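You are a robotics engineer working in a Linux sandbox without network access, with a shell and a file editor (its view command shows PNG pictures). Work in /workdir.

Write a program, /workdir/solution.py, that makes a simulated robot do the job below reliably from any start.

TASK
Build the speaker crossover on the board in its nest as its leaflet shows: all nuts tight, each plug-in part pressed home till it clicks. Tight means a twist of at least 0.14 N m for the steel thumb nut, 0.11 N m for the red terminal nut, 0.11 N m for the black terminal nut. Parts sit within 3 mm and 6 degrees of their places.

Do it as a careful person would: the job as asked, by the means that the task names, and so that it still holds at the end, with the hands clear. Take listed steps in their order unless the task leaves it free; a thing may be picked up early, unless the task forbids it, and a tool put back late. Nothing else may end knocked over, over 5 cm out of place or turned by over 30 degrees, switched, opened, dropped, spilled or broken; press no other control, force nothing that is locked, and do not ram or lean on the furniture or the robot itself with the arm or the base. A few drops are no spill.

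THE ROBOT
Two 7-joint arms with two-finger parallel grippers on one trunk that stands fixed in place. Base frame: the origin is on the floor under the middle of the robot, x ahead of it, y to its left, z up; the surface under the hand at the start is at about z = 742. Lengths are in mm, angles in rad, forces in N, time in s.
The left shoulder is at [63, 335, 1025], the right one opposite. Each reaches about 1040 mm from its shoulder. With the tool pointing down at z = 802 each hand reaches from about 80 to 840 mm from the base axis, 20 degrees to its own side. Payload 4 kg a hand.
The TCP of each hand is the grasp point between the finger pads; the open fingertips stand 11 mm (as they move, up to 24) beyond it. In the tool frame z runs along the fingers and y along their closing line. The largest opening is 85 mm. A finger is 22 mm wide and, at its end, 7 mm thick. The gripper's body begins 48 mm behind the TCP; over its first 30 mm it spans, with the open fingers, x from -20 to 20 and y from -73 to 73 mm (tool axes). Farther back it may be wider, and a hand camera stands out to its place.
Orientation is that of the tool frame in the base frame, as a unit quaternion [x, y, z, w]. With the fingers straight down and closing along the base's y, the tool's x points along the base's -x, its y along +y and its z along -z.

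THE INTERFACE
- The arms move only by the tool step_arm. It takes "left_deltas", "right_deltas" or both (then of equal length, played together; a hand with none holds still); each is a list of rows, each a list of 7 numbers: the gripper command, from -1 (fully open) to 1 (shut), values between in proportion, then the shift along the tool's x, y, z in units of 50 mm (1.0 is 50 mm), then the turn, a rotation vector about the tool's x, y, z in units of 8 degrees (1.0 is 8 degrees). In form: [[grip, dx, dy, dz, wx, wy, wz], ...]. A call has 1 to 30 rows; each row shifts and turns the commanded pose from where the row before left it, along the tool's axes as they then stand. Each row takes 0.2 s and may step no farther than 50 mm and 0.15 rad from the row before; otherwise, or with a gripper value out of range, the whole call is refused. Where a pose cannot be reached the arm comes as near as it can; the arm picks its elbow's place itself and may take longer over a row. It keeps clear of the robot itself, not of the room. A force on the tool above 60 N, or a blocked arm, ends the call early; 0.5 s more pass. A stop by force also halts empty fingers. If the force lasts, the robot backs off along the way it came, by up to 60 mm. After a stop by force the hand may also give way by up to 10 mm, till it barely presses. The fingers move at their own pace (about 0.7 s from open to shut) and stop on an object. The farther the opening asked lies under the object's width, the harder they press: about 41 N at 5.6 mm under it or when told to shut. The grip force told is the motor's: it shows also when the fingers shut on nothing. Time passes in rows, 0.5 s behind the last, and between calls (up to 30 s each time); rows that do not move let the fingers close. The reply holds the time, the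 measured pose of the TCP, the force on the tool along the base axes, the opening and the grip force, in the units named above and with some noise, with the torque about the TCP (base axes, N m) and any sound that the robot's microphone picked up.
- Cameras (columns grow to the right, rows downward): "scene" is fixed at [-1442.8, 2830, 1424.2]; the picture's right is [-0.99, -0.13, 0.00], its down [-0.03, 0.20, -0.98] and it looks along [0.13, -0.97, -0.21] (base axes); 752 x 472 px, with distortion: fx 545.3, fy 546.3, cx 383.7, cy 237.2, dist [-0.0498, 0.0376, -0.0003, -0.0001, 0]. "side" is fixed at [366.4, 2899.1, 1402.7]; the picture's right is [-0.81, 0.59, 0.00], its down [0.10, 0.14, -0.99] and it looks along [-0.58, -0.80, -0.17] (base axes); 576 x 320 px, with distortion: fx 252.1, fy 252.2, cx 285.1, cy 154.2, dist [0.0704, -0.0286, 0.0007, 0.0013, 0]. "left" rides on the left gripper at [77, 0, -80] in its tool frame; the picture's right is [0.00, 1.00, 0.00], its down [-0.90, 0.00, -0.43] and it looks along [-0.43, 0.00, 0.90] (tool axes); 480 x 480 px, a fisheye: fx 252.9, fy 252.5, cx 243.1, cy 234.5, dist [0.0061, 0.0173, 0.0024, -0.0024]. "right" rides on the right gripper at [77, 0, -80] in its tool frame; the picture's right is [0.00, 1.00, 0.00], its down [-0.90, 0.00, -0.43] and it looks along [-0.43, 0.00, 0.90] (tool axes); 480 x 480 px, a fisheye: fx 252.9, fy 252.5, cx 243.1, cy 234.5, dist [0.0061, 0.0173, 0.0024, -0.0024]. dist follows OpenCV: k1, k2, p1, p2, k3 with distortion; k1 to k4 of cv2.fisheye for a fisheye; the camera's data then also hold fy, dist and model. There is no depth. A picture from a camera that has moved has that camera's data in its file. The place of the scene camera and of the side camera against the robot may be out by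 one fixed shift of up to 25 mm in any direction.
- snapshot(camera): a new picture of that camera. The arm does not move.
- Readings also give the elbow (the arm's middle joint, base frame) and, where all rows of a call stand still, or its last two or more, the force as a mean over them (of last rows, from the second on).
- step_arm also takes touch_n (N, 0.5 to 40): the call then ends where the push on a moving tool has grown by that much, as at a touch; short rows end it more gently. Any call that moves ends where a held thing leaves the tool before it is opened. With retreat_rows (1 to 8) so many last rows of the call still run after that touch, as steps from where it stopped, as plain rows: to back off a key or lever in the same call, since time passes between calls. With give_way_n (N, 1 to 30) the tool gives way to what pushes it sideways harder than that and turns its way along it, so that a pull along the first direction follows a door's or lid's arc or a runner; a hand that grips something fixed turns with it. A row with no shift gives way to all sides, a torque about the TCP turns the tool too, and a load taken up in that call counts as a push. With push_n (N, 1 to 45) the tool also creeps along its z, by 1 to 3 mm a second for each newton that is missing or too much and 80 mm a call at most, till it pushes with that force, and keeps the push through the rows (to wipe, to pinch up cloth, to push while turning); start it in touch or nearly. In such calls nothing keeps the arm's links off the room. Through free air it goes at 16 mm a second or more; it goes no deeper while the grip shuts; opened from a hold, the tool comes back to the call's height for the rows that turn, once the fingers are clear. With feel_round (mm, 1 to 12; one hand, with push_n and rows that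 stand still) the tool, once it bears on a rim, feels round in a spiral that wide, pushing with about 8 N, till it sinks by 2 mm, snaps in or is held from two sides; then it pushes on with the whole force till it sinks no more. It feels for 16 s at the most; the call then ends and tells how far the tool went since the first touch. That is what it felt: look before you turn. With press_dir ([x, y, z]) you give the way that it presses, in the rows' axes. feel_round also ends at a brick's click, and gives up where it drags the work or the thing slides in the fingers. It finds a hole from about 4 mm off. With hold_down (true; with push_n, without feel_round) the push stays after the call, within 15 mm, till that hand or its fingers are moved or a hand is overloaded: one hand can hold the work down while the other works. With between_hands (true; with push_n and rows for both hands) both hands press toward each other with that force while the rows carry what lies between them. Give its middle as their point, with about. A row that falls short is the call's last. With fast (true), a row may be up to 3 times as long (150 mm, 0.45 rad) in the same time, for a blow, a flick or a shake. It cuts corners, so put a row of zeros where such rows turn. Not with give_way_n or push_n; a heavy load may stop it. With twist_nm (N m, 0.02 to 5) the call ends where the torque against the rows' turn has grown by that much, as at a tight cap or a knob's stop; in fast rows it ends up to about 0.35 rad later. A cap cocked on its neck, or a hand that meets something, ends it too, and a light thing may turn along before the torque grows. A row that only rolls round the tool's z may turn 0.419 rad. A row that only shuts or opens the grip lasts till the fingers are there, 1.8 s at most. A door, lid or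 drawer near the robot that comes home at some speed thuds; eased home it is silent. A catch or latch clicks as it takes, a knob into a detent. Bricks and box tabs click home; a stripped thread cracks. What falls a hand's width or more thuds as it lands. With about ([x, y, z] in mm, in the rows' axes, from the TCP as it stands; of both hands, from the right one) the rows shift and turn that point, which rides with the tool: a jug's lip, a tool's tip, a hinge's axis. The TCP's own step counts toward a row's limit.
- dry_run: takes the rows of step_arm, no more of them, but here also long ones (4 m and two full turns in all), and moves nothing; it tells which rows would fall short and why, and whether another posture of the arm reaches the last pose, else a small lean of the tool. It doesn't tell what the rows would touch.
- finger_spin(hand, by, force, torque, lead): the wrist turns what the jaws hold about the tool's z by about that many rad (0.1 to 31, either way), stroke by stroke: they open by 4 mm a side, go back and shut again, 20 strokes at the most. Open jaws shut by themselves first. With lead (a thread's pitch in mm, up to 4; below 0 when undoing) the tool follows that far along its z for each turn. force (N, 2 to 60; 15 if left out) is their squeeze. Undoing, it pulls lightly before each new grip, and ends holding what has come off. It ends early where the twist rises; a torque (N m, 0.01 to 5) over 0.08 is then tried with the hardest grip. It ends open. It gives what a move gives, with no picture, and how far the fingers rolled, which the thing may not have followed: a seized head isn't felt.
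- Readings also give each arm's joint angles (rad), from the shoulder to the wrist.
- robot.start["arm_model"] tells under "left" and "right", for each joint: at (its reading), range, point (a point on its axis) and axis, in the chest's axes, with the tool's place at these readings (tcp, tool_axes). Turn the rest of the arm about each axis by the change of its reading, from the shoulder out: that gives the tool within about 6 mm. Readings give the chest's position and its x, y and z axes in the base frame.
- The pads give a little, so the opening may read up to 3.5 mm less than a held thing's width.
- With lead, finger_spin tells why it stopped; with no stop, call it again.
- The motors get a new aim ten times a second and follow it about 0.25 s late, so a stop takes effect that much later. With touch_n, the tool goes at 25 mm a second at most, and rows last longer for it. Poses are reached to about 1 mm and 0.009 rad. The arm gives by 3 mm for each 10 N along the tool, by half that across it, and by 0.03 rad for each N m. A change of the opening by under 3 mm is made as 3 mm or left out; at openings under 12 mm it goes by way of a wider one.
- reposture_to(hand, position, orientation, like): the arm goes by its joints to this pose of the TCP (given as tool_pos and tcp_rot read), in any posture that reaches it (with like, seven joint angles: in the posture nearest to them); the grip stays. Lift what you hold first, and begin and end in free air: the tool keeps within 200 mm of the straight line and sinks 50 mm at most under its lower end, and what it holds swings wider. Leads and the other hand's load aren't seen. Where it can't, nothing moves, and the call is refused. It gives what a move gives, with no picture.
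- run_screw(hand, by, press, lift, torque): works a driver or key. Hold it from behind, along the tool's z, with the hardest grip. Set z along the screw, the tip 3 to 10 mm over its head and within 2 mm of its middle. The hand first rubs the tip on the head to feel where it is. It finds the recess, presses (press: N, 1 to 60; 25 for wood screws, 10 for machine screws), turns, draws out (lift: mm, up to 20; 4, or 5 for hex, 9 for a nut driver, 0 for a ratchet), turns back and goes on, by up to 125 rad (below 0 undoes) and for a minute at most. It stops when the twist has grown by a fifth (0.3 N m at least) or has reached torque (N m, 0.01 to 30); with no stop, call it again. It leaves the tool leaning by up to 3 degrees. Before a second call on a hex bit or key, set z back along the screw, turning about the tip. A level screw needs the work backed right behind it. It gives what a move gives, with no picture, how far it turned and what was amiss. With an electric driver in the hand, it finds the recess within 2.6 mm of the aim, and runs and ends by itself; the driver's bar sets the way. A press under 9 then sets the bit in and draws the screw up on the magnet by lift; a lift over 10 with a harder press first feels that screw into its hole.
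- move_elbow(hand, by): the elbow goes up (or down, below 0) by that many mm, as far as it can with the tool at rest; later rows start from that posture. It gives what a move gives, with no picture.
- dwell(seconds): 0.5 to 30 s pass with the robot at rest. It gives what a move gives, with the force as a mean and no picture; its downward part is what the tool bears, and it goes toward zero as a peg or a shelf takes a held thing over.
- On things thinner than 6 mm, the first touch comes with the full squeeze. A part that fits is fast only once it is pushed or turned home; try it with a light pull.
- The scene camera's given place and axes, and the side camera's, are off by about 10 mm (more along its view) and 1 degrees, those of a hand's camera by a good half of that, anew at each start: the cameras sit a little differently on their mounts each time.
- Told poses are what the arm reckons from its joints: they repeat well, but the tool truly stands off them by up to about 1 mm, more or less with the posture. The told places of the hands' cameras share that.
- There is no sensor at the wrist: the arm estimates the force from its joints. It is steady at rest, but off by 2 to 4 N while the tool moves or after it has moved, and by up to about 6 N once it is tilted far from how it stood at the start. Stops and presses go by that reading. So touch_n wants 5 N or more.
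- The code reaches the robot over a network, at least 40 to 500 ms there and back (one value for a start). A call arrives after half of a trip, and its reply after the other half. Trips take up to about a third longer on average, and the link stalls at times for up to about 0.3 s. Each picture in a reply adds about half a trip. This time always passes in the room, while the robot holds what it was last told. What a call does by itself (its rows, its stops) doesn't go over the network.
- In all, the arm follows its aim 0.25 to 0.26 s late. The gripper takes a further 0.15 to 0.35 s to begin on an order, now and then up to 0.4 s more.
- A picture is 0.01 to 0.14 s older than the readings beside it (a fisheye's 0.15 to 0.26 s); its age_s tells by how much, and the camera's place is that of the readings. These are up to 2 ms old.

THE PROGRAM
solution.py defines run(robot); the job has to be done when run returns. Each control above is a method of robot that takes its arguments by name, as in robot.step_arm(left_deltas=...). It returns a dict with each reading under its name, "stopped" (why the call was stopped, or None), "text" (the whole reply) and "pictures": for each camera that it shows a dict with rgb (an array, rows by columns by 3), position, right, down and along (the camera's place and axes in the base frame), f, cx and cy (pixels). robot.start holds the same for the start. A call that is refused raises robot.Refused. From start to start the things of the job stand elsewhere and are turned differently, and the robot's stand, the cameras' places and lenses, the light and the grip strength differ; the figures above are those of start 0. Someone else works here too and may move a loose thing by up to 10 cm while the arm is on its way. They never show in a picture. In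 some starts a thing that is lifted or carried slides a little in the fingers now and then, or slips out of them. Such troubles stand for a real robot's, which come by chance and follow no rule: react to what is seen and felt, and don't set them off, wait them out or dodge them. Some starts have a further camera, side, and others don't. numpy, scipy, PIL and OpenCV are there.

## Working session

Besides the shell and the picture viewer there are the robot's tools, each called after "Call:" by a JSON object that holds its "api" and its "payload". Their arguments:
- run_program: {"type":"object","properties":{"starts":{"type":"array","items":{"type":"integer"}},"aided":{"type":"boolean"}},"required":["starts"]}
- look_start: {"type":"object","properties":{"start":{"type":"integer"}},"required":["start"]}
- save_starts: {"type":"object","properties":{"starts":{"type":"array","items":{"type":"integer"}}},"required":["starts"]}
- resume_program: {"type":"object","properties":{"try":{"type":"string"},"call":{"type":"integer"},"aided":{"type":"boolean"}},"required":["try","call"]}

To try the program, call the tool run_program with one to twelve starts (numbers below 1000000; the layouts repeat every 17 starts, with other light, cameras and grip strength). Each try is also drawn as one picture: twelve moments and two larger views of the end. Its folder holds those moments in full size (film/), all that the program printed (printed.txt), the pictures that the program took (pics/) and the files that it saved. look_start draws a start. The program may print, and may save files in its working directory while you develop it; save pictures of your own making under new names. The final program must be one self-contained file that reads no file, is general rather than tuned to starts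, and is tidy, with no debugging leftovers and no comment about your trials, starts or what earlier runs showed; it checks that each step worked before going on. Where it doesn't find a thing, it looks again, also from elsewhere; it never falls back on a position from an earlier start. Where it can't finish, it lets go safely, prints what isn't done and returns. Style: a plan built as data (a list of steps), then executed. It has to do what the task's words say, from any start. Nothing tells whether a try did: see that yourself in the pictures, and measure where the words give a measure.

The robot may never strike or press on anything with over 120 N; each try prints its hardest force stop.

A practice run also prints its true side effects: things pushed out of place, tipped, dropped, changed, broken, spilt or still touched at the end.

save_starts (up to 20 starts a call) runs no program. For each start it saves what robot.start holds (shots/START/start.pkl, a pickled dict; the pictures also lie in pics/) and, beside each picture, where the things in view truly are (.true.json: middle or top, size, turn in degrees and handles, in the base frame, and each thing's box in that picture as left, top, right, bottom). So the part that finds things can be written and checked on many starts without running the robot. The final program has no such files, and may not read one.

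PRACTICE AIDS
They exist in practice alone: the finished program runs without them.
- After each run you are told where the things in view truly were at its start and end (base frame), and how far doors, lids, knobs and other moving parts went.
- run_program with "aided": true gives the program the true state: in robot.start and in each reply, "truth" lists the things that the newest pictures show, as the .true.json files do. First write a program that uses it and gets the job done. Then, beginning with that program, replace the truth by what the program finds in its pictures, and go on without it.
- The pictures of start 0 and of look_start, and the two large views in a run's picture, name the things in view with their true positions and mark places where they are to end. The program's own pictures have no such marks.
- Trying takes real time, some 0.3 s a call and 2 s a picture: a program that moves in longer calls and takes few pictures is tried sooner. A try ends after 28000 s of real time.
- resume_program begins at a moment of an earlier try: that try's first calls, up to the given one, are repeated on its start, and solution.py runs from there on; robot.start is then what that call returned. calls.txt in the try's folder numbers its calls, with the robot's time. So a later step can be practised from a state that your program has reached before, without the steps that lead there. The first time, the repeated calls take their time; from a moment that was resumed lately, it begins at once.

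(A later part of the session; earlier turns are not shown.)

```bash
cd /workdir; cat src/70_job.py
```

```text
# ------------------------------------------------------------------ doing the job

# Where the hand goes to look for the board: the TCP in the base frame.
LOOKOUTS = [(560, -450, 980), (480, -300, 1020), (480, -600, 1020), (620, -450, 1050)]
# Pictures to take: the point looked at in the board's frame, and the hand's yaw, tilt and distance.
BOARD_TOUR = [((0, 0), yaw, tilt, 115) for yaw, tilt in
              ((0, -25), (90, 20), (90, -20), (270, 20), (270, -20), (180, 20), (180, -5))]
BENCH_TOUR = [((x, y), 180, 8, 185) for x, ys in ((160, (270, -20, -290)), (-30, (-290, -20, 270)), (-200, (270, -20, -290)))
              for y in ys]
BENCH_CORNERS = np.array([(-375, -463), (400, 420)])
# A part that has found its stud or socket sinks by itself to less than this above its seat.
CAUGHT = {"slide": 2.5, "screw": 8.0, "plug": 3.5}
TWIST_TO_SPARE = 0.07
ATTEMPTS = 8


class Lost(Trouble):
    """A loose part is not where it was seen."""


class Builder:
    """Carries out the steps of the plan and checks each of them."""

    def __init__(self, robot):
        self.arm = Arm(robot)
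        self.bench = None
        self.planner = None
        self.hold = None
        self.clue = None

    # ---- getting about

    def must(self, worked):
        """Gives up the attempt if a move was stopped or the held part is gone."""
        if self.hold and self.arm.opening < self.hold.width - 4:
            kind, self.hold, self.clue = self.hold.kind, None, self.arm.tool[:3, 3]
            raise Trouble(f"the {kind.name} slipped out")
        if not worked:
            raise Trouble(f"the arm did not get there ({self.arm.stopped})")

    def rise(self):
        """Takes the hand straight up to where it is clear of the parts."""
        hover = self.bench.hover_over(self.arm.tool)
        if self.arm.height_over(hover) < -2:
            self.must(self.arm.slide(hover, 15))

    def travel(self, joints):
        load = self.hold and self.hold.solid
        for stop in [*self.planner.route(self.arm.joints, joints, self.arm.opening, self.bench.obstacles(), load), joints]:
            self.must(self.arm.swing(stop))

    # ---- looking

    def tour(self, stops):
        """Takes a picture at each stop that the hand can get to."""
        self.arm.jaws(FULL_OPENING)
        views = []
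        for point, yaw, tilt, distance in stops:
            if visit := self.planner.vantage(apply(self.bench.board, (*point, 0)), yaw, tilt, distance, FULL_OPENING):
                self.travel(visit.joints)
                views.append(self.arm.look())
        return views

    def find_board(self):
        for place in LOOKOUTS:
            self.must(self.arm.slide(frame(place, hand_axes(0, -10)), 40))
            if (board := spot_board(self.arm.look())) is not None:
                return board
        raise Trouble("the board is not to be seen")

    def get_ready(self):
        """Finds the board, the leaflet and the parts."""
        self.arm.park_other_arm()
        self.bench = Bench(self.find_board())
        self.planner = Planner(self.arm.chain, self.bench)
        close, wide = self.tour(BOARD_TOUR), self.tour(BENCH_TOUR)
        self.bench.board, self.arm.mount_error, support = calibrate(close, wide, self.bench.board)
        note('board', self.bench.board[:3, 3], heading(self.bench.board[:, 0]), support)  #dev
        if support < 0.6:
            raise Trouble("the board is not as the leaflet shows it")
        self.bench.leaflet = find_leaflet(wide, self.bench.board)
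        self.bench.loose = find_parts(wide, self.bench.unaccounted(), self.bench, *BENCH_CORNERS, any_stance=False)
        for part in self.bench.loose: note('found', part)  #dev

    def search(self, kind):
        """Looks for a part: round the place where it was last, then all over the bench from two sides."""
        tours = []
        if self.clue is not None:
            middle = apply(inverse(self.bench.board), self.clue)[:2]
            point = np.clip(middle, (-200, -320), (170, 280))
            tours.append(([(point, yaw, 8, 150) for yaw in (180, 90)], np.clip([middle - 170, middle + 170], *BENCH_CORNERS)))
        tours += [([(point, yaw + side, tilt, distance) for point, yaw, tilt, distance in BENCH_TOUR], BENCH_CORNERS)
                  for side in (0, 90)]
        for stops, corners in tours:
            found = find_parts(self.tour(stops), self.bench.unaccounted(), self.bench, *corners, any_stance=True)
            for part in found: note('found', part, truth=part)  #dev
            self.bench.loose += found
            if any(part.kind is kind for part in found):
                return
        raise Trouble(f"the {kind.name} is not to be found")

    def see_again(self, part, reaches):
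        """Updates a loose part's frame from a new picture; False if the picture doesn't show it there."""
        view = self.arm.look()
        others = [other.solid for other in self.bench.loose if other is not part] + [NEST.within(self.bench.board)]
        seen, support = fit_resting([view], part, self.bench, others, reaches)
        note('see', seen, round(support, 2), six_between(part.frame, seen.frame), truth=seen)  #dev
        if support > 0.45:
            part.frame = seen.frame
        return support > 0.45

    def see_board(self, view, step, screen):
        """The shift of the board round a step's place, as this picture shows it past the step's part."""
        board = self.bench.board
        outline = board_outline(view, board, [solid.grown(1) for solid in [*self.bench.mounted(), screen]], self.bench.done)
        outline = outline.only(np.hypot(*(outline.points[:, :2] - (step.x, step.y)).T) < 110)
        place = board @ frame((step.x, step.y, 0))

        def shift(six):
            return place @ nudge(six) @ inverse(place)

        change, support = fit_outlines([view], [outline], lambda view, six: inverse(view.camera) @ shift(six) @ board,
                                       (1, 1, 0.5, 0, 0, 0.3), (4, 2, 2))
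        note('local', change, round(support, 2), len(outline.points))  #dev
        return shift(change * (support > 0.5))

    def see_hold(self, view):
        """Checks in a picture that the held part has not slid in the fingers."""
        hold = self.hold
        across = np.cross((0, 1, 0), unit((hold.frame - CAMERA_MOUNT)[:3, 3]))

        def seen(view, change):
            return inverse(view.camera) @ view.tool @ moved(hold.frame, np.r_[change[0] * across + (0, change[1], 0), 0, change[2], 0])

        outline = part_outline(view, Part(hold.kind, view.tool @ hold.frame))
        (slide, aside, pitch), support = fit_outlines([view], [outline], seen, (3, 0.5, 3), (6, 3, 2))
        note('hold', slide, aside, pitch, support, truth=Part(hold.kind, view.tool @ hold.frame))  #dev
        if support < 0.4 or abs(slide) > 1.6 or abs(pitch) > 6:
            raise Trouble(f"the {hold.kind.name} has slid in the fingers")
        hold.frame[1, 3] = aside

    def see_mounted(self, view, step):
        """The height of a step's part over its seat; None if the picture doesn't show it at its place."""
        home = self.bench.place_of(step, step.seat)
        home = self.see_board(view, step, Part(step.kind, home).solid) @ home
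        fits = [fit_part([view], Part(step.kind, lifted(home, height)), [NEST.within(self.bench.board)],
                         (0.4, 0.4, 2, 1, 1, 1), (3, 2)) for height in np.arange(0, CAUGHT[step.action] + 1, 3)]
        part, support = max(fits, key=lambda fit: fit[1])
        note('mounted', six_between(home, part.frame), support, colour_misfit([view], part, self.bench), truth=part)  #dev
        return part.frame[2, 3] - home[2, 3] if support > 0.45 else None

    # ---- handling loose parts

    def take(self, part, move, sure):
        """Grasps a part and lifts it; False if it is too far from where the move expects it."""
        arm, planned = self.arm, part.frame
        arm.jaws(move.hold.opening)
        self.travel(move.take.joints)

        def grasp_now():
            twist = 0 if part.kind.round and abs(planned[2, 2]) > 0.9 else heading((part.frame @ inverse(planned))[:, 0])
            return frame(part.frame[:3, 3], turn((0, 0, twist))) @ frame(-planned[:3, 3]) @ move.take.tool

        if not self.see_again(part, (7, 4, 2)) and not sure:
            raise Lost
        if abs(six_between(move.take.tool, grasp_now())).max() > 5:
            return False
        self.must(arm.slide(lifted(grasp_now(), 45), 20))
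        if not arm.slide(lifted(grasp_now(), 7), 5, touch_n=12) or not (self.see_again(part, (7, 4, 2)) or sure):
            raise Lost
        arm.slide(grasp_now(), 2, touch_n=8)
        arm.jaws(0)
        if abs(arm.opening - move.hold.width + 0.3) > 1.3:
            arm.jaws(move.hold.opening)
            raise Lost
        self.hold = hold_after(part.kind, part.frame, arm.tool, move.hold.width, move.hold.opening)
        self.bench.loose.remove(part)
        self.rise()
        return True

    def release(self, opening):
        self.must(True)
        self.hold = None
        self.arm.jaws(opening)

    def put(self, visit, lying):
        """Sets the held part down so that it lies like this."""
        tool = frame(lying[:3, 3] - visit.tool[:3, :3] @ self.hold.frame[:3, 3], visit.tool[:3, :3])
        self.travel(visit.joints)
        self.must(self.arm.slide(lifted(tool, 22), 20))
        self.arm.lower(tool)
        part = Part(self.hold.kind, self.arm.tool @ self.hold.frame)
        self.release(self.hold.opening)
        self.bench.loose.append(part)
        self.see_again(part, (7, 4, 2))
        self.rise()
        return part

    def fetch(self, kind):
        """Gets a part of the kind into the hand, upright; by way of a free spot if need be."""
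        part, sure = None, False
        for _ in range(12):
            if not any(one.kind is kind for one in self.bench.loose):
                self.search(kind)
                sure = True
            part = part or next(one for one in self.bench.loose if one.kind is kind)
            if not (move := self.planner.next_move(part)):
                raise Trouble(f"the {kind.name} is out of reach")
            note('move', part, move.hold.width, move.take.joints, move.put and move.put.joints)  #dev
            try:
                if self.take(part, move, sure):
                    if not move.put:
                        return
                    part, sure = self.put(move.put, move.put.tool @ move.hold.frame), False
            except Lost:
                note('lost')  #dev
                self.bench.loose.remove(part)
                self.clue, part = part.frame[:3, 3], None
                self.rise()
        raise Trouble(f"the {kind.name} could not be taken")

    def free_hand(self):
        """Backs off, and sets down what the hand still holds."""
        self.rise()
        if self.hold:
            axes = squared((self.arm.tool @ self.hold.frame)[:3, :3], UP)
            if not (visit := self.planner.setting_down(self.hold, axes)):
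                raise Trouble(f"there is no room to put the {self.hold.kind.name} down")
            self.put(visit, visit.tool @ self.hold.frame)

    # ---- mounting parts

    def reach_over(self, part, depth, opening):
        """The tool's frame, upright at its present yaw, with the fingertips so deep below a part's top."""
        height = part.kind.half[2] - depth + fingertip(opening)
        return lifted(frame(part.frame[:3, 3], squared(self.arm.tool[:3, :3], UP)), height)

    def grip_on(self, part, height):
        """Brings the open jaws round a part that stands so high over its seat."""
        kind = part.kind
        self.must(self.arm.slide(lifted(self.reach_over(part, kind.grip_depth, kind.size[1]), height), 4, touch_n=10))

    def set_on(self, step, visit):
        """Brings the held part onto its stud or into its socket; returns it as it is to be, and its height over that."""
        arm, planned = self.arm, visit.tool @ self.hold.frame
        self.travel(visit.joints)
        arm.clicked = False
        for _ in range(2):
            self.must(arm.slide(lifted(visit.tool, step.entry - step.seat + 15), 15))
            view = arm.look()
            self.see_hold(view)
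            home = Part(step.kind, self.see_board(view, step, self.hold.solid.within(view.tool)) @ planned)
            tool = home.frame @ inverse(self.hold.frame)
            tool = moved(tool, self.offset)  #dev
            for height in (8, 4, 2):
                self.must(arm.slide(lifted(tool, step.entry - step.seat + height), 2, touch_n=10))
            note('lined up', six_between(tool, arm.tool))  #dev
            if arm.lower(tool) > CAUGHT[step.action]:
                note('MISSED', six_between(tool, arm.tool))  #dev
                self.must(True)
                arm.press([10], feel_round=2.5)
            note('set on', six_between(tool, arm.tool))  #dev
            self.must(True)
            if arm.height_over(tool) < CAUGHT[step.action]:
                return home, arm.height_over(tool)
        raise Trouble(f"the {step.kind.name} does not go on")

    def slide(self, step, home, height):
        """Pushes a coil or disc down its stud, if it has not gone down by itself."""
        if not self.hold:
            self.arm.jaws(0)
            self.arm.press([12])
        return True

    def screw(self, step, home, height):
        """Spins a nut down until, twice running, the twist rises to more than it has to be."""
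        arm, tight = self.arm, 0
        for _ in range(8):
            self.release(step.kind.size[1] + LETTING_GO)
            self.grip_on(home, max(0, height))
            tight = tight + 1 if arm.spin(1 if tight else 16, step.twist + TWIST_TO_SPARE) else 0
            note('spun', arm.tool[:3, 3] - self.reach_over(home, step.kind.grip_depth, step.kind.size[1])[:3, 3], tight)  #dev
            if tight == 2 or arm.opening < step.kind.size[1] - 4:
                break
            height -= THREAD_PITCH * arm.reply["fingers rolled"] / (2 * np.pi)
        return tight == 2

    def plug(self, step, home, height):
        """Presses a part home till it clicks: in the grip, or else harder with the shut fingers on its top."""
        arm = self.arm
        if self.hold:
            arm.press([18, 30])
        if arm.clicked and self.hold:
            return True
        self.release(step.kind.size[1] + LETTING_GO)
        top = self.reach_over(home, 0, 0)
        self.must(arm.slide(lifted(top, 12), 8))
        arm.jaws(0)
        arm.lower(top)
        note('on top', arm.height_over(top))  #dev
        arm.press([35, 45, 45])
        note('pressed', arm.clicked, arm.height_over(top))  #dev
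        self.must(arm.slide(lifted(top, 8), 4))
        return arm.clicked

    def do(self, step):
        """Carries out a step and checks it; after a mishap it takes the step up where it stands."""
        arm, kind, height = self.arm, step.kind, None
        for _ in range(ATTEMPTS):
            try:
                self.free_hand()
                if height is None:
                    self.fetch(kind)
                    if not (visit := self.planner.mounting(step, self.hold)):
                        raise Trouble(f"there is no room for the hand at the {kind.name}'s place")
                    home, height = self.set_on(step, visit)
                else:
                    arm.jaws(kind.size[1] + LETTING_GO)
                    self.travel(visit.joints)
                    self.grip_on(home, max(0, height))
                felt_home = getattr(self, step.action)(step, home, height)
                self.release(kind.size[1] + LETTING_GO)
                self.must(arm.slide(self.reach_over(home, -15, kind.size[1]), 8))
                height, self.clue = self.see_mounted(arm.look(), step), home.frame[:3, 3]
                if felt_home and height is not None and height < 2:
                    self.bench.done.append(step)
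                    return
                raise Trouble(f"the {kind.name} is not home")
            except Trouble as trouble:
                note('TROUBLE', trouble)  #dev
                reason = trouble
        raise reason

    def finish(self):
        """Leaves the hand empty and open, well over the bench."""
        if self.planner:
            self.free_hand()
            self.arm.jaws(FULL_OPENING)
            self.travel(self.planner.hub_for(self.arm.joints))

    offset = np.zeros(6)  #dev


def run(robot):
    robot = record(robot)  #dev
    builder, to_do = Builder(robot), list(PLAN)
    try:
        builder.get_ready()
        while to_do:
            note('STEP', len(PLAN) - len(to_do), to_do[0].kind.name)  #dev
            builder.do(to_do[0])
            to_do.pop(0)
    except (Trouble, robot.Refused) as trouble:
        print(f"Stopped: {trouble}")
    for _ in range(3):
        try:
            builder.finish()
            break
        except (Trouble, robot.Refused) as trouble:
            print(f"While letting go: {trouble}")
    print("Not done: " + ", ".join(f"{step.action} {step.kind.name}" for step in to_do) if to_do else "All parts are on.")
    robot.save()  #dev
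```

```bash
cd /workdir; cat src/55_bench.py
```

```text
# ------------------------------------------------------------------ the workplace


NEST = Solid.spanning((-99, -144, -60), (99, 144, 5))
# What stands round the nest, in the board's frame, with some room to spare.
FURNITURE = [Solid.spanning((-375, -463, -60), (400, 1500, BENCH_LEVEL)),
             Solid.spanning((MAT_EDGE, -MAT_HALF_WIDTH, -60), (400, 1500, MAT_LEVEL)),
             NEST,
             Solid.spanning((-1500, -900, -760), (900, -457, 1500)),
             Solid.spanning((370, -900, -760), (900, 1500, 1500)),
             Solid.spanning((-1500, -900, -760), (-505, -60, 1500)),
             Solid.spanning((-130, 420, -60), (115, 1500, 0)),
             Solid.spanning((-150, 528, -60), (115, 1500, 70)),
             Solid.spanning((210, 533, -60), (400, 1500, 260))]
ROBOT_STAND = Solid.spanning((-200, -450, 0), (160, 450, 880))
HOVER = 80.0        # of the empty fingers over the board
CARRY = 32.0        # of a carried part over the bench
LETTING_GO = 9.0


def on_mat(points):
    """Which points of the board's frame are over the mat."""
    return (points[..., 0] > MAT_EDGE) & (points[..., 1] > -MAT_HALF_WIDTH)


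class Bench:
    """What is known of the board, the leaflet and the parts."""

    def __init__(self, board):
        self.board = board
        self.leaflet = LEAFLET.grown(np.array([0, 150, 0])).within(leaflet_frame(board, 150, 0, 0))
        self.loose = []
        self.done = []

    def place_of(self, step, bottom):
        """The frame of a step's part, its label facing the robot, with its underside at a height over the board."""
        return self.board @ frame((step.x, step.y, bottom + step.kind.half[2]), turn((0, 0, -90)))

    def level(self, position):
        """The height of the mat or the bare bench at a place."""
        return self.board[2, 3] + np.where(on_mat(apply(inverse(self.board), position)), MAT_LEVEL, BENCH_LEVEL)

    def lies_flat(self, solid):
        return np.ptp(self.level(solid.grown(1).skin(15))) == 0

    def settled(self, part):
        """The part exactly level on the bench, if it is nearly so; else None."""
        axes = squared(part.frame[:3, :3], UP)
        level = frame((*part.frame[:2, 3], self.level(part.frame[:3, 3]) + abs(axes[2]) @ part.kind.half), axes)
        change = six_between(part.frame, level)
        near = np.linalg.norm(change[:3]) < 3 and np.linalg.norm(change[3:]) < 7
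        return Part(part.kind, level) if near and self.lies_flat(part.solid) else None

    def unaccounted(self):
        """The kinds of the parts that are neither on the board nor known to lie somewhere."""
        kinds = [step.kind for step in PLAN if step not in self.done]
        for part in self.loose:
            kinds.remove(part.kind)
        return kinds

    def mounted(self):
        """The studs, and the parts that are on the board."""
        studs = [Solid.spanning((step.x - radius, step.y - radius, 0), (step.x + radius, step.y + radius, top), round=True)
                 for step in PLAN if step.action == "screw"
                 for radius, top in [(3, step.entry)] + [(7, step.seat)] * (step.kind is not THUMB_NUT)]
        return ([stud.within(self.board) for stud in studs]
                + [Part(step.kind, self.place_of(step, step.seat)).solid for step in self.done])

    def obstacles(self, but=None, margin=3):
        things = self.mounted() + [part.solid for part in self.loose if part is not but]
        return ([solid.within(self.board) for solid in FURNITURE] + [ROBOT_STAND, self.leaflet.grown(2)]
                + [solid.grown(margin) for solid in things])

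    def hover_over(self, tool):
        return lifted(tool, max(0, self.board[2, 3] + HOVER - apply(tool, (0, 0, 24))[2]))


# ------------------------------------------------------------------ planning moves and grasps


@dataclass
class Hold:
    """How a part sits in the hand."""

    kind: Kind
    frame: np.ndarray
    width: float
    opening: float

    @property
    def solid(self):
        return Solid(self.frame, self.kind.half, self.kind.round)


@dataclass
class Visit:
    """A frame for the tool, and the frame and joints from which it is reached straight down."""

    tool: np.ndarray
    hover: np.ndarray
    joints: np.ndarray


@dataclass
class Move:
    """A part taken up, and where it is set down again unless it is ready to be mounted."""

    hold: Hold
    take: Visit
    put: Visit = None


def closing_lines(part):
    """The level lines along which jaws can close on a part, with the part's frame and width for each."""
    if part.kind.round:
        frames = [part.frame @ nudge((0, 0, 0, 0, 0, spin)) for spin in range(0, 360, 10)]
        lines = [(spun[:3, 1], spun, part.kind.size[1]) for spun in frames]
    else:
        lines = [(side * axis, part.frame, width)
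                 for axis, width in zip(part.frame[:3, :3].T, part.kind.size) for side in (1, -1)]
    least = min(abs(line[2]) for line, _, _ in lines)
    return [(line, spun, width) for line, spun, width in lines if abs(line[2]) < least + 0.15]


def diagonals(part):
    """The same from corner to corner, for a box that can't be reached otherwise."""
    sides = [(line, width) for line, _, width in closing_lines(part) if not part.kind.round]
    corners = [one * length + other * width for (one, length), (other, width) in itertools.combinations(sides, 2)
               if abs(one @ other) < 0.5]
    return [(unit(corner), part.frame, np.linalg.norm(corner) - 0.8) for corner in corners]


def grasp(kind, lying, yaw, tilt, width, floors):
    """The tool's frame for a grasp whose fingertips keep their distance from some of the part's faces.

    `floors` holds that distance with the direction, seen from the part's middle, of each such face.
    """
    axes = hand_axes(yaw, tilt)
    tip = 8 * axes[:, 2]
    for distance, way in floors:
        most = abs(way @ lying[:3, :3]) @ kind.half - distance - FINGER_HALF_WIDTH * abs(way @ axes[:, 0])
        tip -= way * max(0, tip @ way - most)
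    return frame(lying[:3, 3] + tip - fingertip(width) * axes[:, 2], axes)


def hold_after(kind, lying, tool, width, opening):
    """How the part will sit once the jaws have centred and squared it."""
    held = inverse(tool) @ lying
    axes = squared(held[:3, :3], np.array([0, 1.0, 0])) if abs(held[1, :3]).max() > 0.97 else held[:3, :3]
    return Hold(kind, frame(held[:3, 3] * (1, 0, 1), axes), width, opening)


class Planner:
    """Finds postures, routes and grasps that keep hand and arm clear of everything."""

    def __init__(self, chain, bench):
        self.chain = chain
        self.bench = bench
        self.hub = chain.posture(frame(apply(bench.board, (-90, 40, 200)), hand_axes(180)), 0)

    def posture_is_clear(self, joints, opening, solids, load=None):
        tool, links = self.chain.links(joints)
        return (is_clear(links, LINK_RADIUS, solids) and hand_is_clear(tool, opening, solids)
                and (load is None or is_clear(apply(tool, load.skin(15)), 8, solids)))

    def line_is_clear(self, start, end, opening, solids, load=None):
        count = int(abs(end - start) @ (16, 16, 10, 12, 8, 8, 5)) + 3
        return all(self.posture_is_clear(joints, opening, solids, load)
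                   for joints in np.linspace(start, end, count)[1:-1])

    def hub_for(self, joints):
        return np.r_[self.hub[:6], joints[6]]

    def way_out(self, joints, opening, solids, load=None):
        """Clear postures that lead from this one to the hub, backing out first if need be; or None."""
        tool = self.chain.forward(joints)[0]
        for back in (0, 100, 200):
            way = [joints, self.chain.settle(joints, tool @ frame((0, 0, -back)))]
            if self.chain.comfortable(way[1]):
                way.append(self.hub_for(way[1]))
                if all(self.line_is_clear(*leg, opening, solids, load) for leg in zip(way, way[1:])):
                    return way
        return None

    def route(self, start, end, opening, solids, load=None):
        """The postures to go through on the way from one posture to another, the latter included."""
        if self.line_is_clear(start, end, opening, solids, load):
            return [end]
        out, back = (self.way_out(joints, opening, solids, load) or [joints, self.hub_for(joints)] for joints in (start, end))
        way, stops = out[1:] + back[::-1], [start]
        while way:
            skip = next((index for index in range(len(way) - 1, 0, -1)
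                         if self.line_is_clear(stops[-1], way[index], opening, solids, load)), 0)
            stops.append(way[skip])
            way = way[skip + 1:]
        return stops[1:]

    def in_pieces(self, way):
        """Postures along a way, so close together that the robot has no leeway between them."""
        postures = [way[0]]
        for start, end in zip(way, way[1:]):
            count = int(max(abs(end - start) / (0.12, 0.15, 0.3, 0.25, 0.4, 0.4, 0.7))) + 1
            postures.extend(np.linspace(start, end, count + 1)[1:])
        return postures

    def low_way(self, corners, hold, solids):
        """Postures along a way, bent so that the held part goes straight and no higher than it has to; or None."""
        middle, load = hold.frame[:3, 3], hold.solid.skin(15)
        postures, tools = corners[:1], [self.chain.forward(corners[0])[0]]
        for leg in zip(corners, corners[1:]):
            pieces = self.in_pieces(leg)
            bowed = [self.chain.forward(joints)[0] for joints in pieces]
            places = np.linspace(apply(bowed[0], middle), apply(bowed[-1], middle), len(bowed))
            tools += [frame(place - tool[:3, :3] @ middle, tool[:3, :3]) for tool, place in zip(bowed, places)][1:]
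            postures += pieces[1:]

        def passes(path, lift):
            return all(hand_is_clear(lifted(tool, lift - 8), hold.width, solids)
                       and is_clear(apply(lifted(tool, lift - 8), load), 4, solids) for tool in path)

        paths = [[start, *frames_between(start, end, 15)] for start, end in zip(tools, tools[1:])]
        lifts = [next((lift for lift in range(0, 130, 10) if passes(path, lift)), 130) for path in paths]
        way = [self.chain.settle(joints, lifted(tool, lift))
               for joints, tool, lift in zip(postures, tools, np.maximum([0, *lifts], [*lifts, 0]))]
        legs = list(zip(way, way[1:]))
        if (all(map(self.chain.comfortable, way)) and all(abs(end - start).max() < 0.9 for start, end in legs)
                and all(self.line_is_clear(*leg, hold.width, solids, hold.solid) for leg in legs)):
            return way[lifts[0] == 0:]
        return None

    def carrying(self, start, visit, height, hold):
        """The postures that bring a held part over a visit's frame, to that height at the least."""
        solids = self.bench.obstacles(margin=6)
        goal = lifted(visit.tool, height)
        end = self.chain.settle(visit.joints, goal)
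        ways = [[start, end]]
        for shift in ((0, 0, 0), (0, 70, 0), (70, 0, 0), (70, 70, 0)):
            if (level := self.chain.posture(frame(goal[:3, 3] + shift, hand_axes(180)), 0)) is not None:
                ways.append([start, np.r_[level[:6], start[6]], np.r_[level[:6], end[6]], end])
        for corners in ways:
            if way := self.low_way(corners, hold, solids):
                return way
        note('high way')  #dev
        above = self.chain.settle(start, self.bench.hover_over(self.chain.forward(start)[0]))
        return self.in_pieces([above, *self.route(above, visit.joints, hold.width, solids, hold.solid)])

    def visit(self, tool, openings, solids, hover=None):
        """A clear way to the tool's frame for the jaws at these openings, or None."""
        hover = self.bench.hover_over(tool) if hover is None else hover
        path = frames_between(hover, tool, 12)
        if not all(hand_is_clear(goal, opening, solids) for goal in path[::-1] for opening in openings):
            return None
        for swing in (0, 0.45, -0.45, 0.9, -0.9):
            joints = self.chain.posture(hover, swing)
            below = None if joints is None else self.chain.follow(joints, path)
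            if (below and all(is_clear(self.chain.links(one)[1], LINK_RADIUS, solids) for one in (joints, below[-1]))
                    and self.way_out(joints, max(openings), solids)):
                return Visit(tool, hover, joints)
        return None

    def takes(self, part, choices, solids):
        """The moves that take the part, for choices of (line, frame, width, tilt, floors)."""
        for spare, (line, lying, width, tilt, floors) in itertools.product((16, LETTING_GO), choices):
            tool = grasp(part.kind, lying, heading(line) - 90, tilt, width, floors)
            if visit := self.visit(tool, (width + spare, width), solids):
                yield Move(hold_after(part.kind, lying, tool, width, width + spare), visit)

    def mounting_move(self, part, solids):
        """An upright grasp from which the part can go on the board."""
        kind = part.kind
        if part.turns_to_go or not self.bench.settled(part):
            return None
        floors = [(kind.size[2] - kind.grip_depth, -UP)]
        choices = [(line, lying, width, 0, floors) for line, lying, width in closing_lines(part)
                   if width == kind.size[1] and abs(line @ lying[:3, 1]) > 0.9]
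        choices.sort(key=lambda choice: choice[0][1])
        return next(self.takes(part, choices, solids), None)

    def free_spots(self, part):
        """Places with room round them, where the arm moves at ease; the best first."""
        places = apply(self.bench.board, plane_grid((-240, -300), (101, 301), 20, 0).reshape(-1, 3))
        places[:, 2] = self.bench.level(places)
        room = np.min([solid.gaps(places + 12 * UP) for solid in self.bench.obstacles(part)[2:]], 0)
        reach = np.linalg.norm((places - self.chain.shoulder)[:, :2], axis=1)
        merit = np.minimum(room, 80) - 0.3 * abs(reach - 480) - 0.08 * np.linalg.norm(places - part.frame[:3, 3], axis=1)
        spots = []
        for index in np.argsort(-merit):
            if (room[index] > part.kind.half.max() + 18 and len(spots) < 8
                    and all(np.linalg.norm(places[index] - spot) > 70 for spot in spots)
                    and self.bench.lies_flat(Solid(frame(places[index]), np.full(3, part.kind.half.max() + 12)))):
                spots.append(places[index])
        return spots

    def puts(self, hold, axes, spots, solids):
        """The ways to set a held part down with its axes like these but for the heading, and how it then lies."""
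        height = abs(axes[2]) @ hold.kind.half
        for spot, yaw in itertools.product(spots, range(0, 360, 20)):
            lying = frame(spot + height * UP, turn((0, 0, yaw)) @ axes)
            if visit := self.visit(lying @ inverse(hold.frame), (hold.opening, hold.width), solids):
                yield visit, Part(hold.kind, lying)

    def regrasps(self, part, quarter_turn, solids):
        """The moves that shift a part, or turn it a quarter towards upright, with the axes it gets."""
        tilts = (-38, 52, -32, 58, -44, 46) if quarter_turn else (0, 15, -15, 28, -28, 40, 52)
        floors = [2.5] if self.bench.settled(part) else [floor for floor in (2.5, 6, 10, 15) if floor < min(part.kind.size) - 2]
        for tilt, (line, lying, width) in [*itertools.product(tilts, closing_lines(part)),
                                           *itertools.product(tilts, [] if quarter_turn else diagonals(part))]:
            tipping = turn(-np.sign(tilt) * 90 * quarter_turn * unit(line * (1, 1, 0)))
            axes = squared(tipping @ lying[:3, :3], UP)
            if Part(part.kind, frame(axes=axes)).turns_to_go == part.turns_to_go - quarter_turn:
                choices = [(line, lying, width, tilt, [(floor, -UP), (2.5, -UP @ tipping)]) for floor in floors]
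                for move in itertools.islice(self.takes(part, choices, solids), 1):
                    yield move, axes

    def first_move(self, part, original, shifts):
        """The first of the moves that bring a part into the hand upright, with so many shifts at most."""
        solids = self.bench.obstacles(original)
        if move := self.mounting_move(part, solids):
            return move
        for quarter_turn in [1] * (part.turns_to_go > 0) + [0] * (shifts > 0):
            spots = self.free_spots(original)
            for move, axes in itertools.islice(self.regrasps(part, quarter_turn, solids), 4):
                for put, after in itertools.islice(self.puts(move.hold, axes, spots, solids), 12):
                    if self.first_move(after, original, shifts - 1 + quarter_turn):
                        return Move(move.hold, move.take, put)
        return None

    def next_move(self, part):
        return self.first_move(part, part, 0) or self.first_move(part, part, 1) or self.first_move(part, part, 2)

    def setting_down(self, hold, axes):
        """A visit that leaves a held part, with its axes like these, at a free spot; or None."""
        spots = self.free_spots(Part(hold.kind, self.bench.board))
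        return next((visit for visit, _ in self.puts(hold, axes, spots, self.bench.obstacles())), None)

    def mounting(self, step, hold):
        """A visit that brings a held part home; or None."""
        place, solids = self.bench.place_of(step, step.seat), self.bench.obstacles(margin=0.5)
        yaw = heading(-(place @ inverse(hold.frame))[:, 0])
        for spin in np.array([180, 210, 150, 270, 90]) - yaw if step.kind.round else (0, 180):
            tool = place @ nudge((0, 0, 0, 0, 0, spin)) @ inverse(hold.frame)
            if visit := self.visit(tool, (hold.width + LETTING_GO,), solids):
                return visit
        return None

    def vantage(self, point, yaw, tilt, distance, opening):
        """A place from which the camera looks at a point, from that side if it can; or None."""
        solids = self.bench.obstacles()
        for side, lean in itertools.product((0, 180, 90, -90), (0, 15, -15)):
            axes = hand_axes(yaw + side, tilt + lean)
            tool = frame(point - axes @ (40, 0, distance), axes)
            if visit := self.visit(tool, (opening,), solids, hover=tool):
                return visit
        return None
```

```bash
cd /workdir; cat src/10_head.py
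```

```text
"""Builds the speaker crossover with the right hand, guided by that hand's camera.

Lengths are in mm, angles in degrees (joints in rad), forces in N. A frame is a 4 x 4 matrix.
"""
import functools
import itertools
from dataclasses import dataclass

import cv2
import numpy as np
from scipy import ndimage
from scipy.optimize import least_squares
from scipy.spatial.transform import Rotation


# ------------------------------------------------------------------ the kit


@dataclass(frozen=True)
class Kind:
    """A kind of part. Its frame is at its middle, with z up when it is mounted."""

    name: str
    size: tuple
    colour: tuple
    grip_depth: float      # how far below its top the fingertips reach when it is mounted
    bore: float = 0.0
    foot: float = 0.0      # height of the narrow foot under a nut's knurled body

    @property
    def round(self):
        return self.bore > 0

    @property
    def half(self):
        return np.array(self.size) / 2


RED_NUT = Kind("red terminal nut", (20, 20, 18), (170, 63, 49), 8, 6.6, 4.5)
BLACK_NUT = Kind("black terminal nut", (20, 20, 18), (54, 51, 44), 8, 6.6, 4.5)
THUMB_NUT = Kind("steel thumb nut", (22, 22, 14), (183, 171, 153), 9, 6.6, 3.5)
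LARGE_COIL = Kind("large coil", (56, 56, 26), (70, 64, 58), 17, 8.0)
MEDIUM_COIL = Kind("medium coil", (44, 44, 22), (70, 64, 58), 14, 8.0)
SMALL_COIL = Kind("small coil", (34, 34, 18), (70, 64, 58), 11, 8.0)
DISC = Kind("clamp disc", (27, 27, 8), (239, 227, 206), 6, 7.4)
RED_CAP = Kind("red capacitor", (40, 22, 30), (200, 78, 61), 21)
YELLOW_CAP = Kind("yellow capacitor", (32, 18, 26), (201, 161, 41), 17)
BLUE_CAP = Kind("blue capacitor", (25, 14, 22), (82, 131, 172), 13)
RESISTOR = Kind("white resistor", (18, 12, 34), (208, 194, 166), 23)
FUSE = Kind("pink fuse", (20, 10, 20), (215, 108, 128), 12)
LOW_PLUG = Kind("green LOW plug", (24, 16, 20), (78, 150, 75), 12)
HIGH_PLUG = Kind("orange HIGH plug", (20, 14, 20), (225, 125, 45), 12)


@dataclass(frozen=True)
class Step:
    """One part of the leaflet: how it goes on, and where, in the board's frame."""

    action: str
    kind: Kind
    x: float
    y: float
    seat: float = 0.0      # height of the part's underside when it is home
    entry: float = 5.0     # height of the stud's tip or the socket's rim
    twist: float = 0.0     # least twist of a tight nut, N m


PLAN = [
    Step("screw", BLACK_NUT, -64, 72, seat=12, entry=22, twist=0.11),
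    Step("screw", RED_NUT, -64, 112, seat=12, entry=22, twist=0.11),
    Step("slide", LARGE_COIL, 46, 85, entry=46),
    Step("slide", MEDIUM_COIL, 46, 0, entry=42),
    Step("slide", SMALL_COIL, 46, -80, entry=38),
    Step("slide", DISC, 46, 85, seat=26, entry=46),
    Step("slide", DISC, 46, 0, seat=22, entry=42),
    Step("slide", DISC, 46, -80, seat=18, entry=38),
    Step("screw", THUMB_NUT, 46, 85, seat=34, entry=46, twist=0.14),
    Step("screw", THUMB_NUT, 46, 0, seat=30, entry=42, twist=0.14),
    Step("screw", THUMB_NUT, 46, -80, seat=26, entry=38, twist=0.14),
    Step("plug", BLUE_CAP, -16, -92),
    Step("plug", BLUE_CAP, -16, -34),
    Step("plug", YELLOW_CAP, -16, 28),
    Step("plug", RED_CAP, -16, 92),
    Step("plug", HIGH_PLUG, -64, -106),
    Step("plug", LOW_PLUG, -64, -69),
    Step("plug", FUSE, -64, -32),
    Step("plug", RESISTOR, -64, 2),
    Step("plug", RESISTOR, -64, 35),
]
SOCKETS = [step for step in PLAN if step.action == "plug"]
KINDS = list(dict.fromkeys(step.kind for step in PLAN))

# The board's frame is at the middle of its top face, with x away from the robot.
BOARD_HALF = (85, 130)
BOARD_COLOUR, MAT_COLOUR, BENCH_COLOUR = (215, 165, 90), (92, 107, 120), (160, 125, 84)
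RINGS = [(46, 85, 29.6), (46, 0, 23.7), (46, -80, 18.7)]
TRACKS = [(7.9, -76, 81), (-40.15, -102, 104)]
EDGE_ROUNDING = 0.2
THREAD_PITCH = 1.0
SOCKET_WALL, SOCKET_PLAY, SOCKET_HEIGHT, SOCKET_CHAMFER = 3.35, 0.4, 4.8, 3.0
MAT_EDGE, MAT_HALF_WIDTH = -120, 367
MAT_LEVEL, BENCH_LEVEL = -18.0, -20.0
BOARD_TOP = 742 - MAT_LEVEL


class Trouble(Exception):
    """A step did not work out."""


# ------------------------------------------------------------------ geometry

UP = np.array([0, 0, 1.0])


def frame(position=(0, 0, 0), axes=None):
    result = np.eye(4)
    result[:3, 3] = position
    if axes is not None:
        result[:3, :3] = axes
    return result


def turn(vector):
    return Rotation.from_rotvec(np.array(vector, float), degrees=True).as_matrix()


def nudge(six):
    """The frame of a small shift and a turn about its own origin."""
    return frame(six[:3], turn(six[3:]))


def moved(thing, six):
    """A frame shifted along, and turned in place about, its parent's axes."""
    return frame(thing[:3, 3] + six[:3], turn(six[3:]) @ thing[:3, :3])


def apply(transform, points):
    return np.asarray(points, float) @ transform[:3, :3].T + transform[:3, 3]


def inverse(transform):
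    return frame(-transform[:3, 3] @ transform[:3, :3], transform[:3, :3].T)


def unit(vectors):
    return vectors / (np.linalg.norm(vectors, axis=-1, keepdims=True) + 1e-12)


def heading(vector):
    return np.degrees(np.arctan2(vector[1], vector[0]))


def angle_between(a, b):
    return np.degrees(np.arccos(np.clip(unit(np.asarray(a, float)) @ unit(np.asarray(b, float)), -1, 1)))


def lifted(thing, height):
    return frame(thing[:3, 3] + height * UP, thing[:3, :3])


def six_between(start, end):
    """The shift and turn that lead from one frame to the other, in the first one's axes."""
    change = inverse(start) @ end
    return np.r_[change[:3, 3], Rotation.from_matrix(change[:3, :3]).as_rotvec(degrees=True)]


def frames_between(start, end, stride):
    """Evenly spaced frames from just after `start` to `end`."""
    change = six_between(start, end)
    count = int(max(np.linalg.norm(change[:3]) / stride, np.linalg.norm(change[3:]) / 7.5)) + 1
    return [start @ nudge(change * (index + 1) / count) for index in range(count)]


def nearest_axes(columns):
    left, _, right = np.linalg.svd(np.array(columns, float).T)
    return left @ right


def squared(axes, direction):
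    """The axes turned just enough for the nearest of them to lie along the direction."""
    nearest = axes[:, abs(direction @ axes).argmax()]
    across = np.cross(nearest * np.sign(nearest @ direction), direction)
    return turn(unit(across) * np.degrees(np.arcsin(np.linalg.norm(across)))) @ axes


@dataclass
class Solid:
    """A box, or a cylinder about its frame's z."""

    frame: np.ndarray
    half: np.ndarray
    round: bool = False

    @staticmethod
    def spanning(one, other, round=False):
        one, other = np.array(one, float), np.array(other, float)
        return Solid(frame((one + other) / 2), abs(other - one) / 2, round)

    def within(self, parent):
        return Solid(parent @ self.frame, self.half, self.round)

    def grown(self, margin):
        return Solid(self.frame, self.half + margin, self.round)

    def gaps(self, points):
        """How far each point is from the solid; below zero inside it."""
        local = abs(apply(inverse(self.frame), points))
        if self.round:
            local[..., :2] = np.hypot(local[..., :1], local[..., 1:2]) * (1, 0)
        excess = local - self.half
        return np.linalg.norm(np.maximum(excess, 0), axis=-1) + np.minimum(excess.max(-1), 0)

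    def hides(self, eye, points):
        """For each point, whether the solid's box stands between it and the eye."""
        local = inverse(self.frame)
        start = apply(local, eye)
        way = apply(local, points) - start + 1e-9
        first, second = (-self.half - start) / way, (self.half - start) / way
        enter, leave = np.minimum(first, second).max(-1), np.maximum(first, second).min(-1)
        return (enter < leave) & (enter < 1) & (leave > 0)

    def skin(self, spacing):
        """Points all over the surface."""
        ticks = [np.linspace(-half, half, int(2 * half / spacing) + 2) for half in self.half]
        grid = np.stack(np.meshgrid(*ticks), -1).reshape(-1, 3)
        grid = grid[(abs(grid) > self.half - 1e-6).any(1)]
        if self.round:
            grid[:, :2] = unit(grid[:, :2]) * abs(grid[:, :2]).max(1, keepdims=True)
        return apply(self.frame, grid)


@dataclass(eq=False)
class Part:
    kind: Kind
    frame: np.ndarray

    @property
    def solid(self):
        return Solid(self.frame, self.kind.half, self.kind.round)

    @property
    def turns_to_go(self):
        """How many quarter turns it takes to set the part upright."""
        top = abs(self.frame[2, 2]) if self.kind.round and not self.kind.foot else self.frame[2, 2]
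        return round(np.degrees(np.arccos(np.clip(top, -1, 1))) / 90)


# ------------------------------------------------------------------ the hand's shape

CAMERA_MOUNT = frame((77, 0, -80), [[0, -0.90283, -0.43], [1, 0, 0], [0, -0.43, 0.90283]])
FULL_OPENING = 85.0
FINGER_HALF_WIDTH = 11.0
PALM = Solid.spanning((-30, -25, -100), (30, 25, -57))
HAND_BODY = [Solid.spanning((-38, -38, -140), (38, 38, -68), round=True),
             Solid.spanning((-46, -46, -200), (46, 46, -125), round=True),
             Solid.spanning((-58, -19, -125), (-30, 19, -85)),
             Solid.spanning((68, -13, -135), (100, 13, -80)),
             Solid.spanning((40, -45, -185), (80, 45, -135))]


def hand_axes(yaw, tilt=0.0):
    """At yaw 0 the camera is on the robot's side of the fingers; a positive tilt raises it."""
    return Rotation.from_euler("ZY", [yaw, tilt], degrees=True).as_matrix() @ np.diag([-1.0, 1, -1])


def fingertip(opening):
    """How far the fingertips stand beyond the TCP; they swing on links."""
    return np.sqrt(57.15 ** 2 - (opening / 2 - 6) ** 2) - 32.8


def fingers(opening):
    """The pads, their backs and the links, in the tool's frame."""
    gap, tip = opening / 2, fingertip(opening)
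    # Half the width, the inner and outer y, and how far behind the fingertip each box begins and ends.
    boxes = [(11, gap, gap + 7.5, 0, 38), (8, gap + 7, gap + 14.5, 6, 40), (20, gap, gap + 19, 37, 48),
             (18, 0.8 * gap, gap + 33, 44, 58), (20, 0.3 * gap, min(gap + 48, 75), 58, 72),
             (20, 0, max(gap + 33, 64), 72, 120)]
    return [Solid.spanning((-half, side * inner, tip - begin), (half, side * outer, tip - end))
            for half, inner, outer, begin, end in boxes for side in (-1, 1)] + [PALM]


@functools.cache
def hand_points(opening):
    """Points all over the hand, each with the room that it needs round it."""
    solids = fingers(opening)
    groups = [(solids[:4], 7, 0), (solids[4:8], 10, 3), (solids[8:] + HAND_BODY, 16, 7)]
    skins = [(solid.skin(spacing), room) for group, spacing, room in groups for solid in group]
    return np.vstack([skin for skin, _ in skins]), np.concatenate([np.full(len(skin), room) for skin, room in skins])
```

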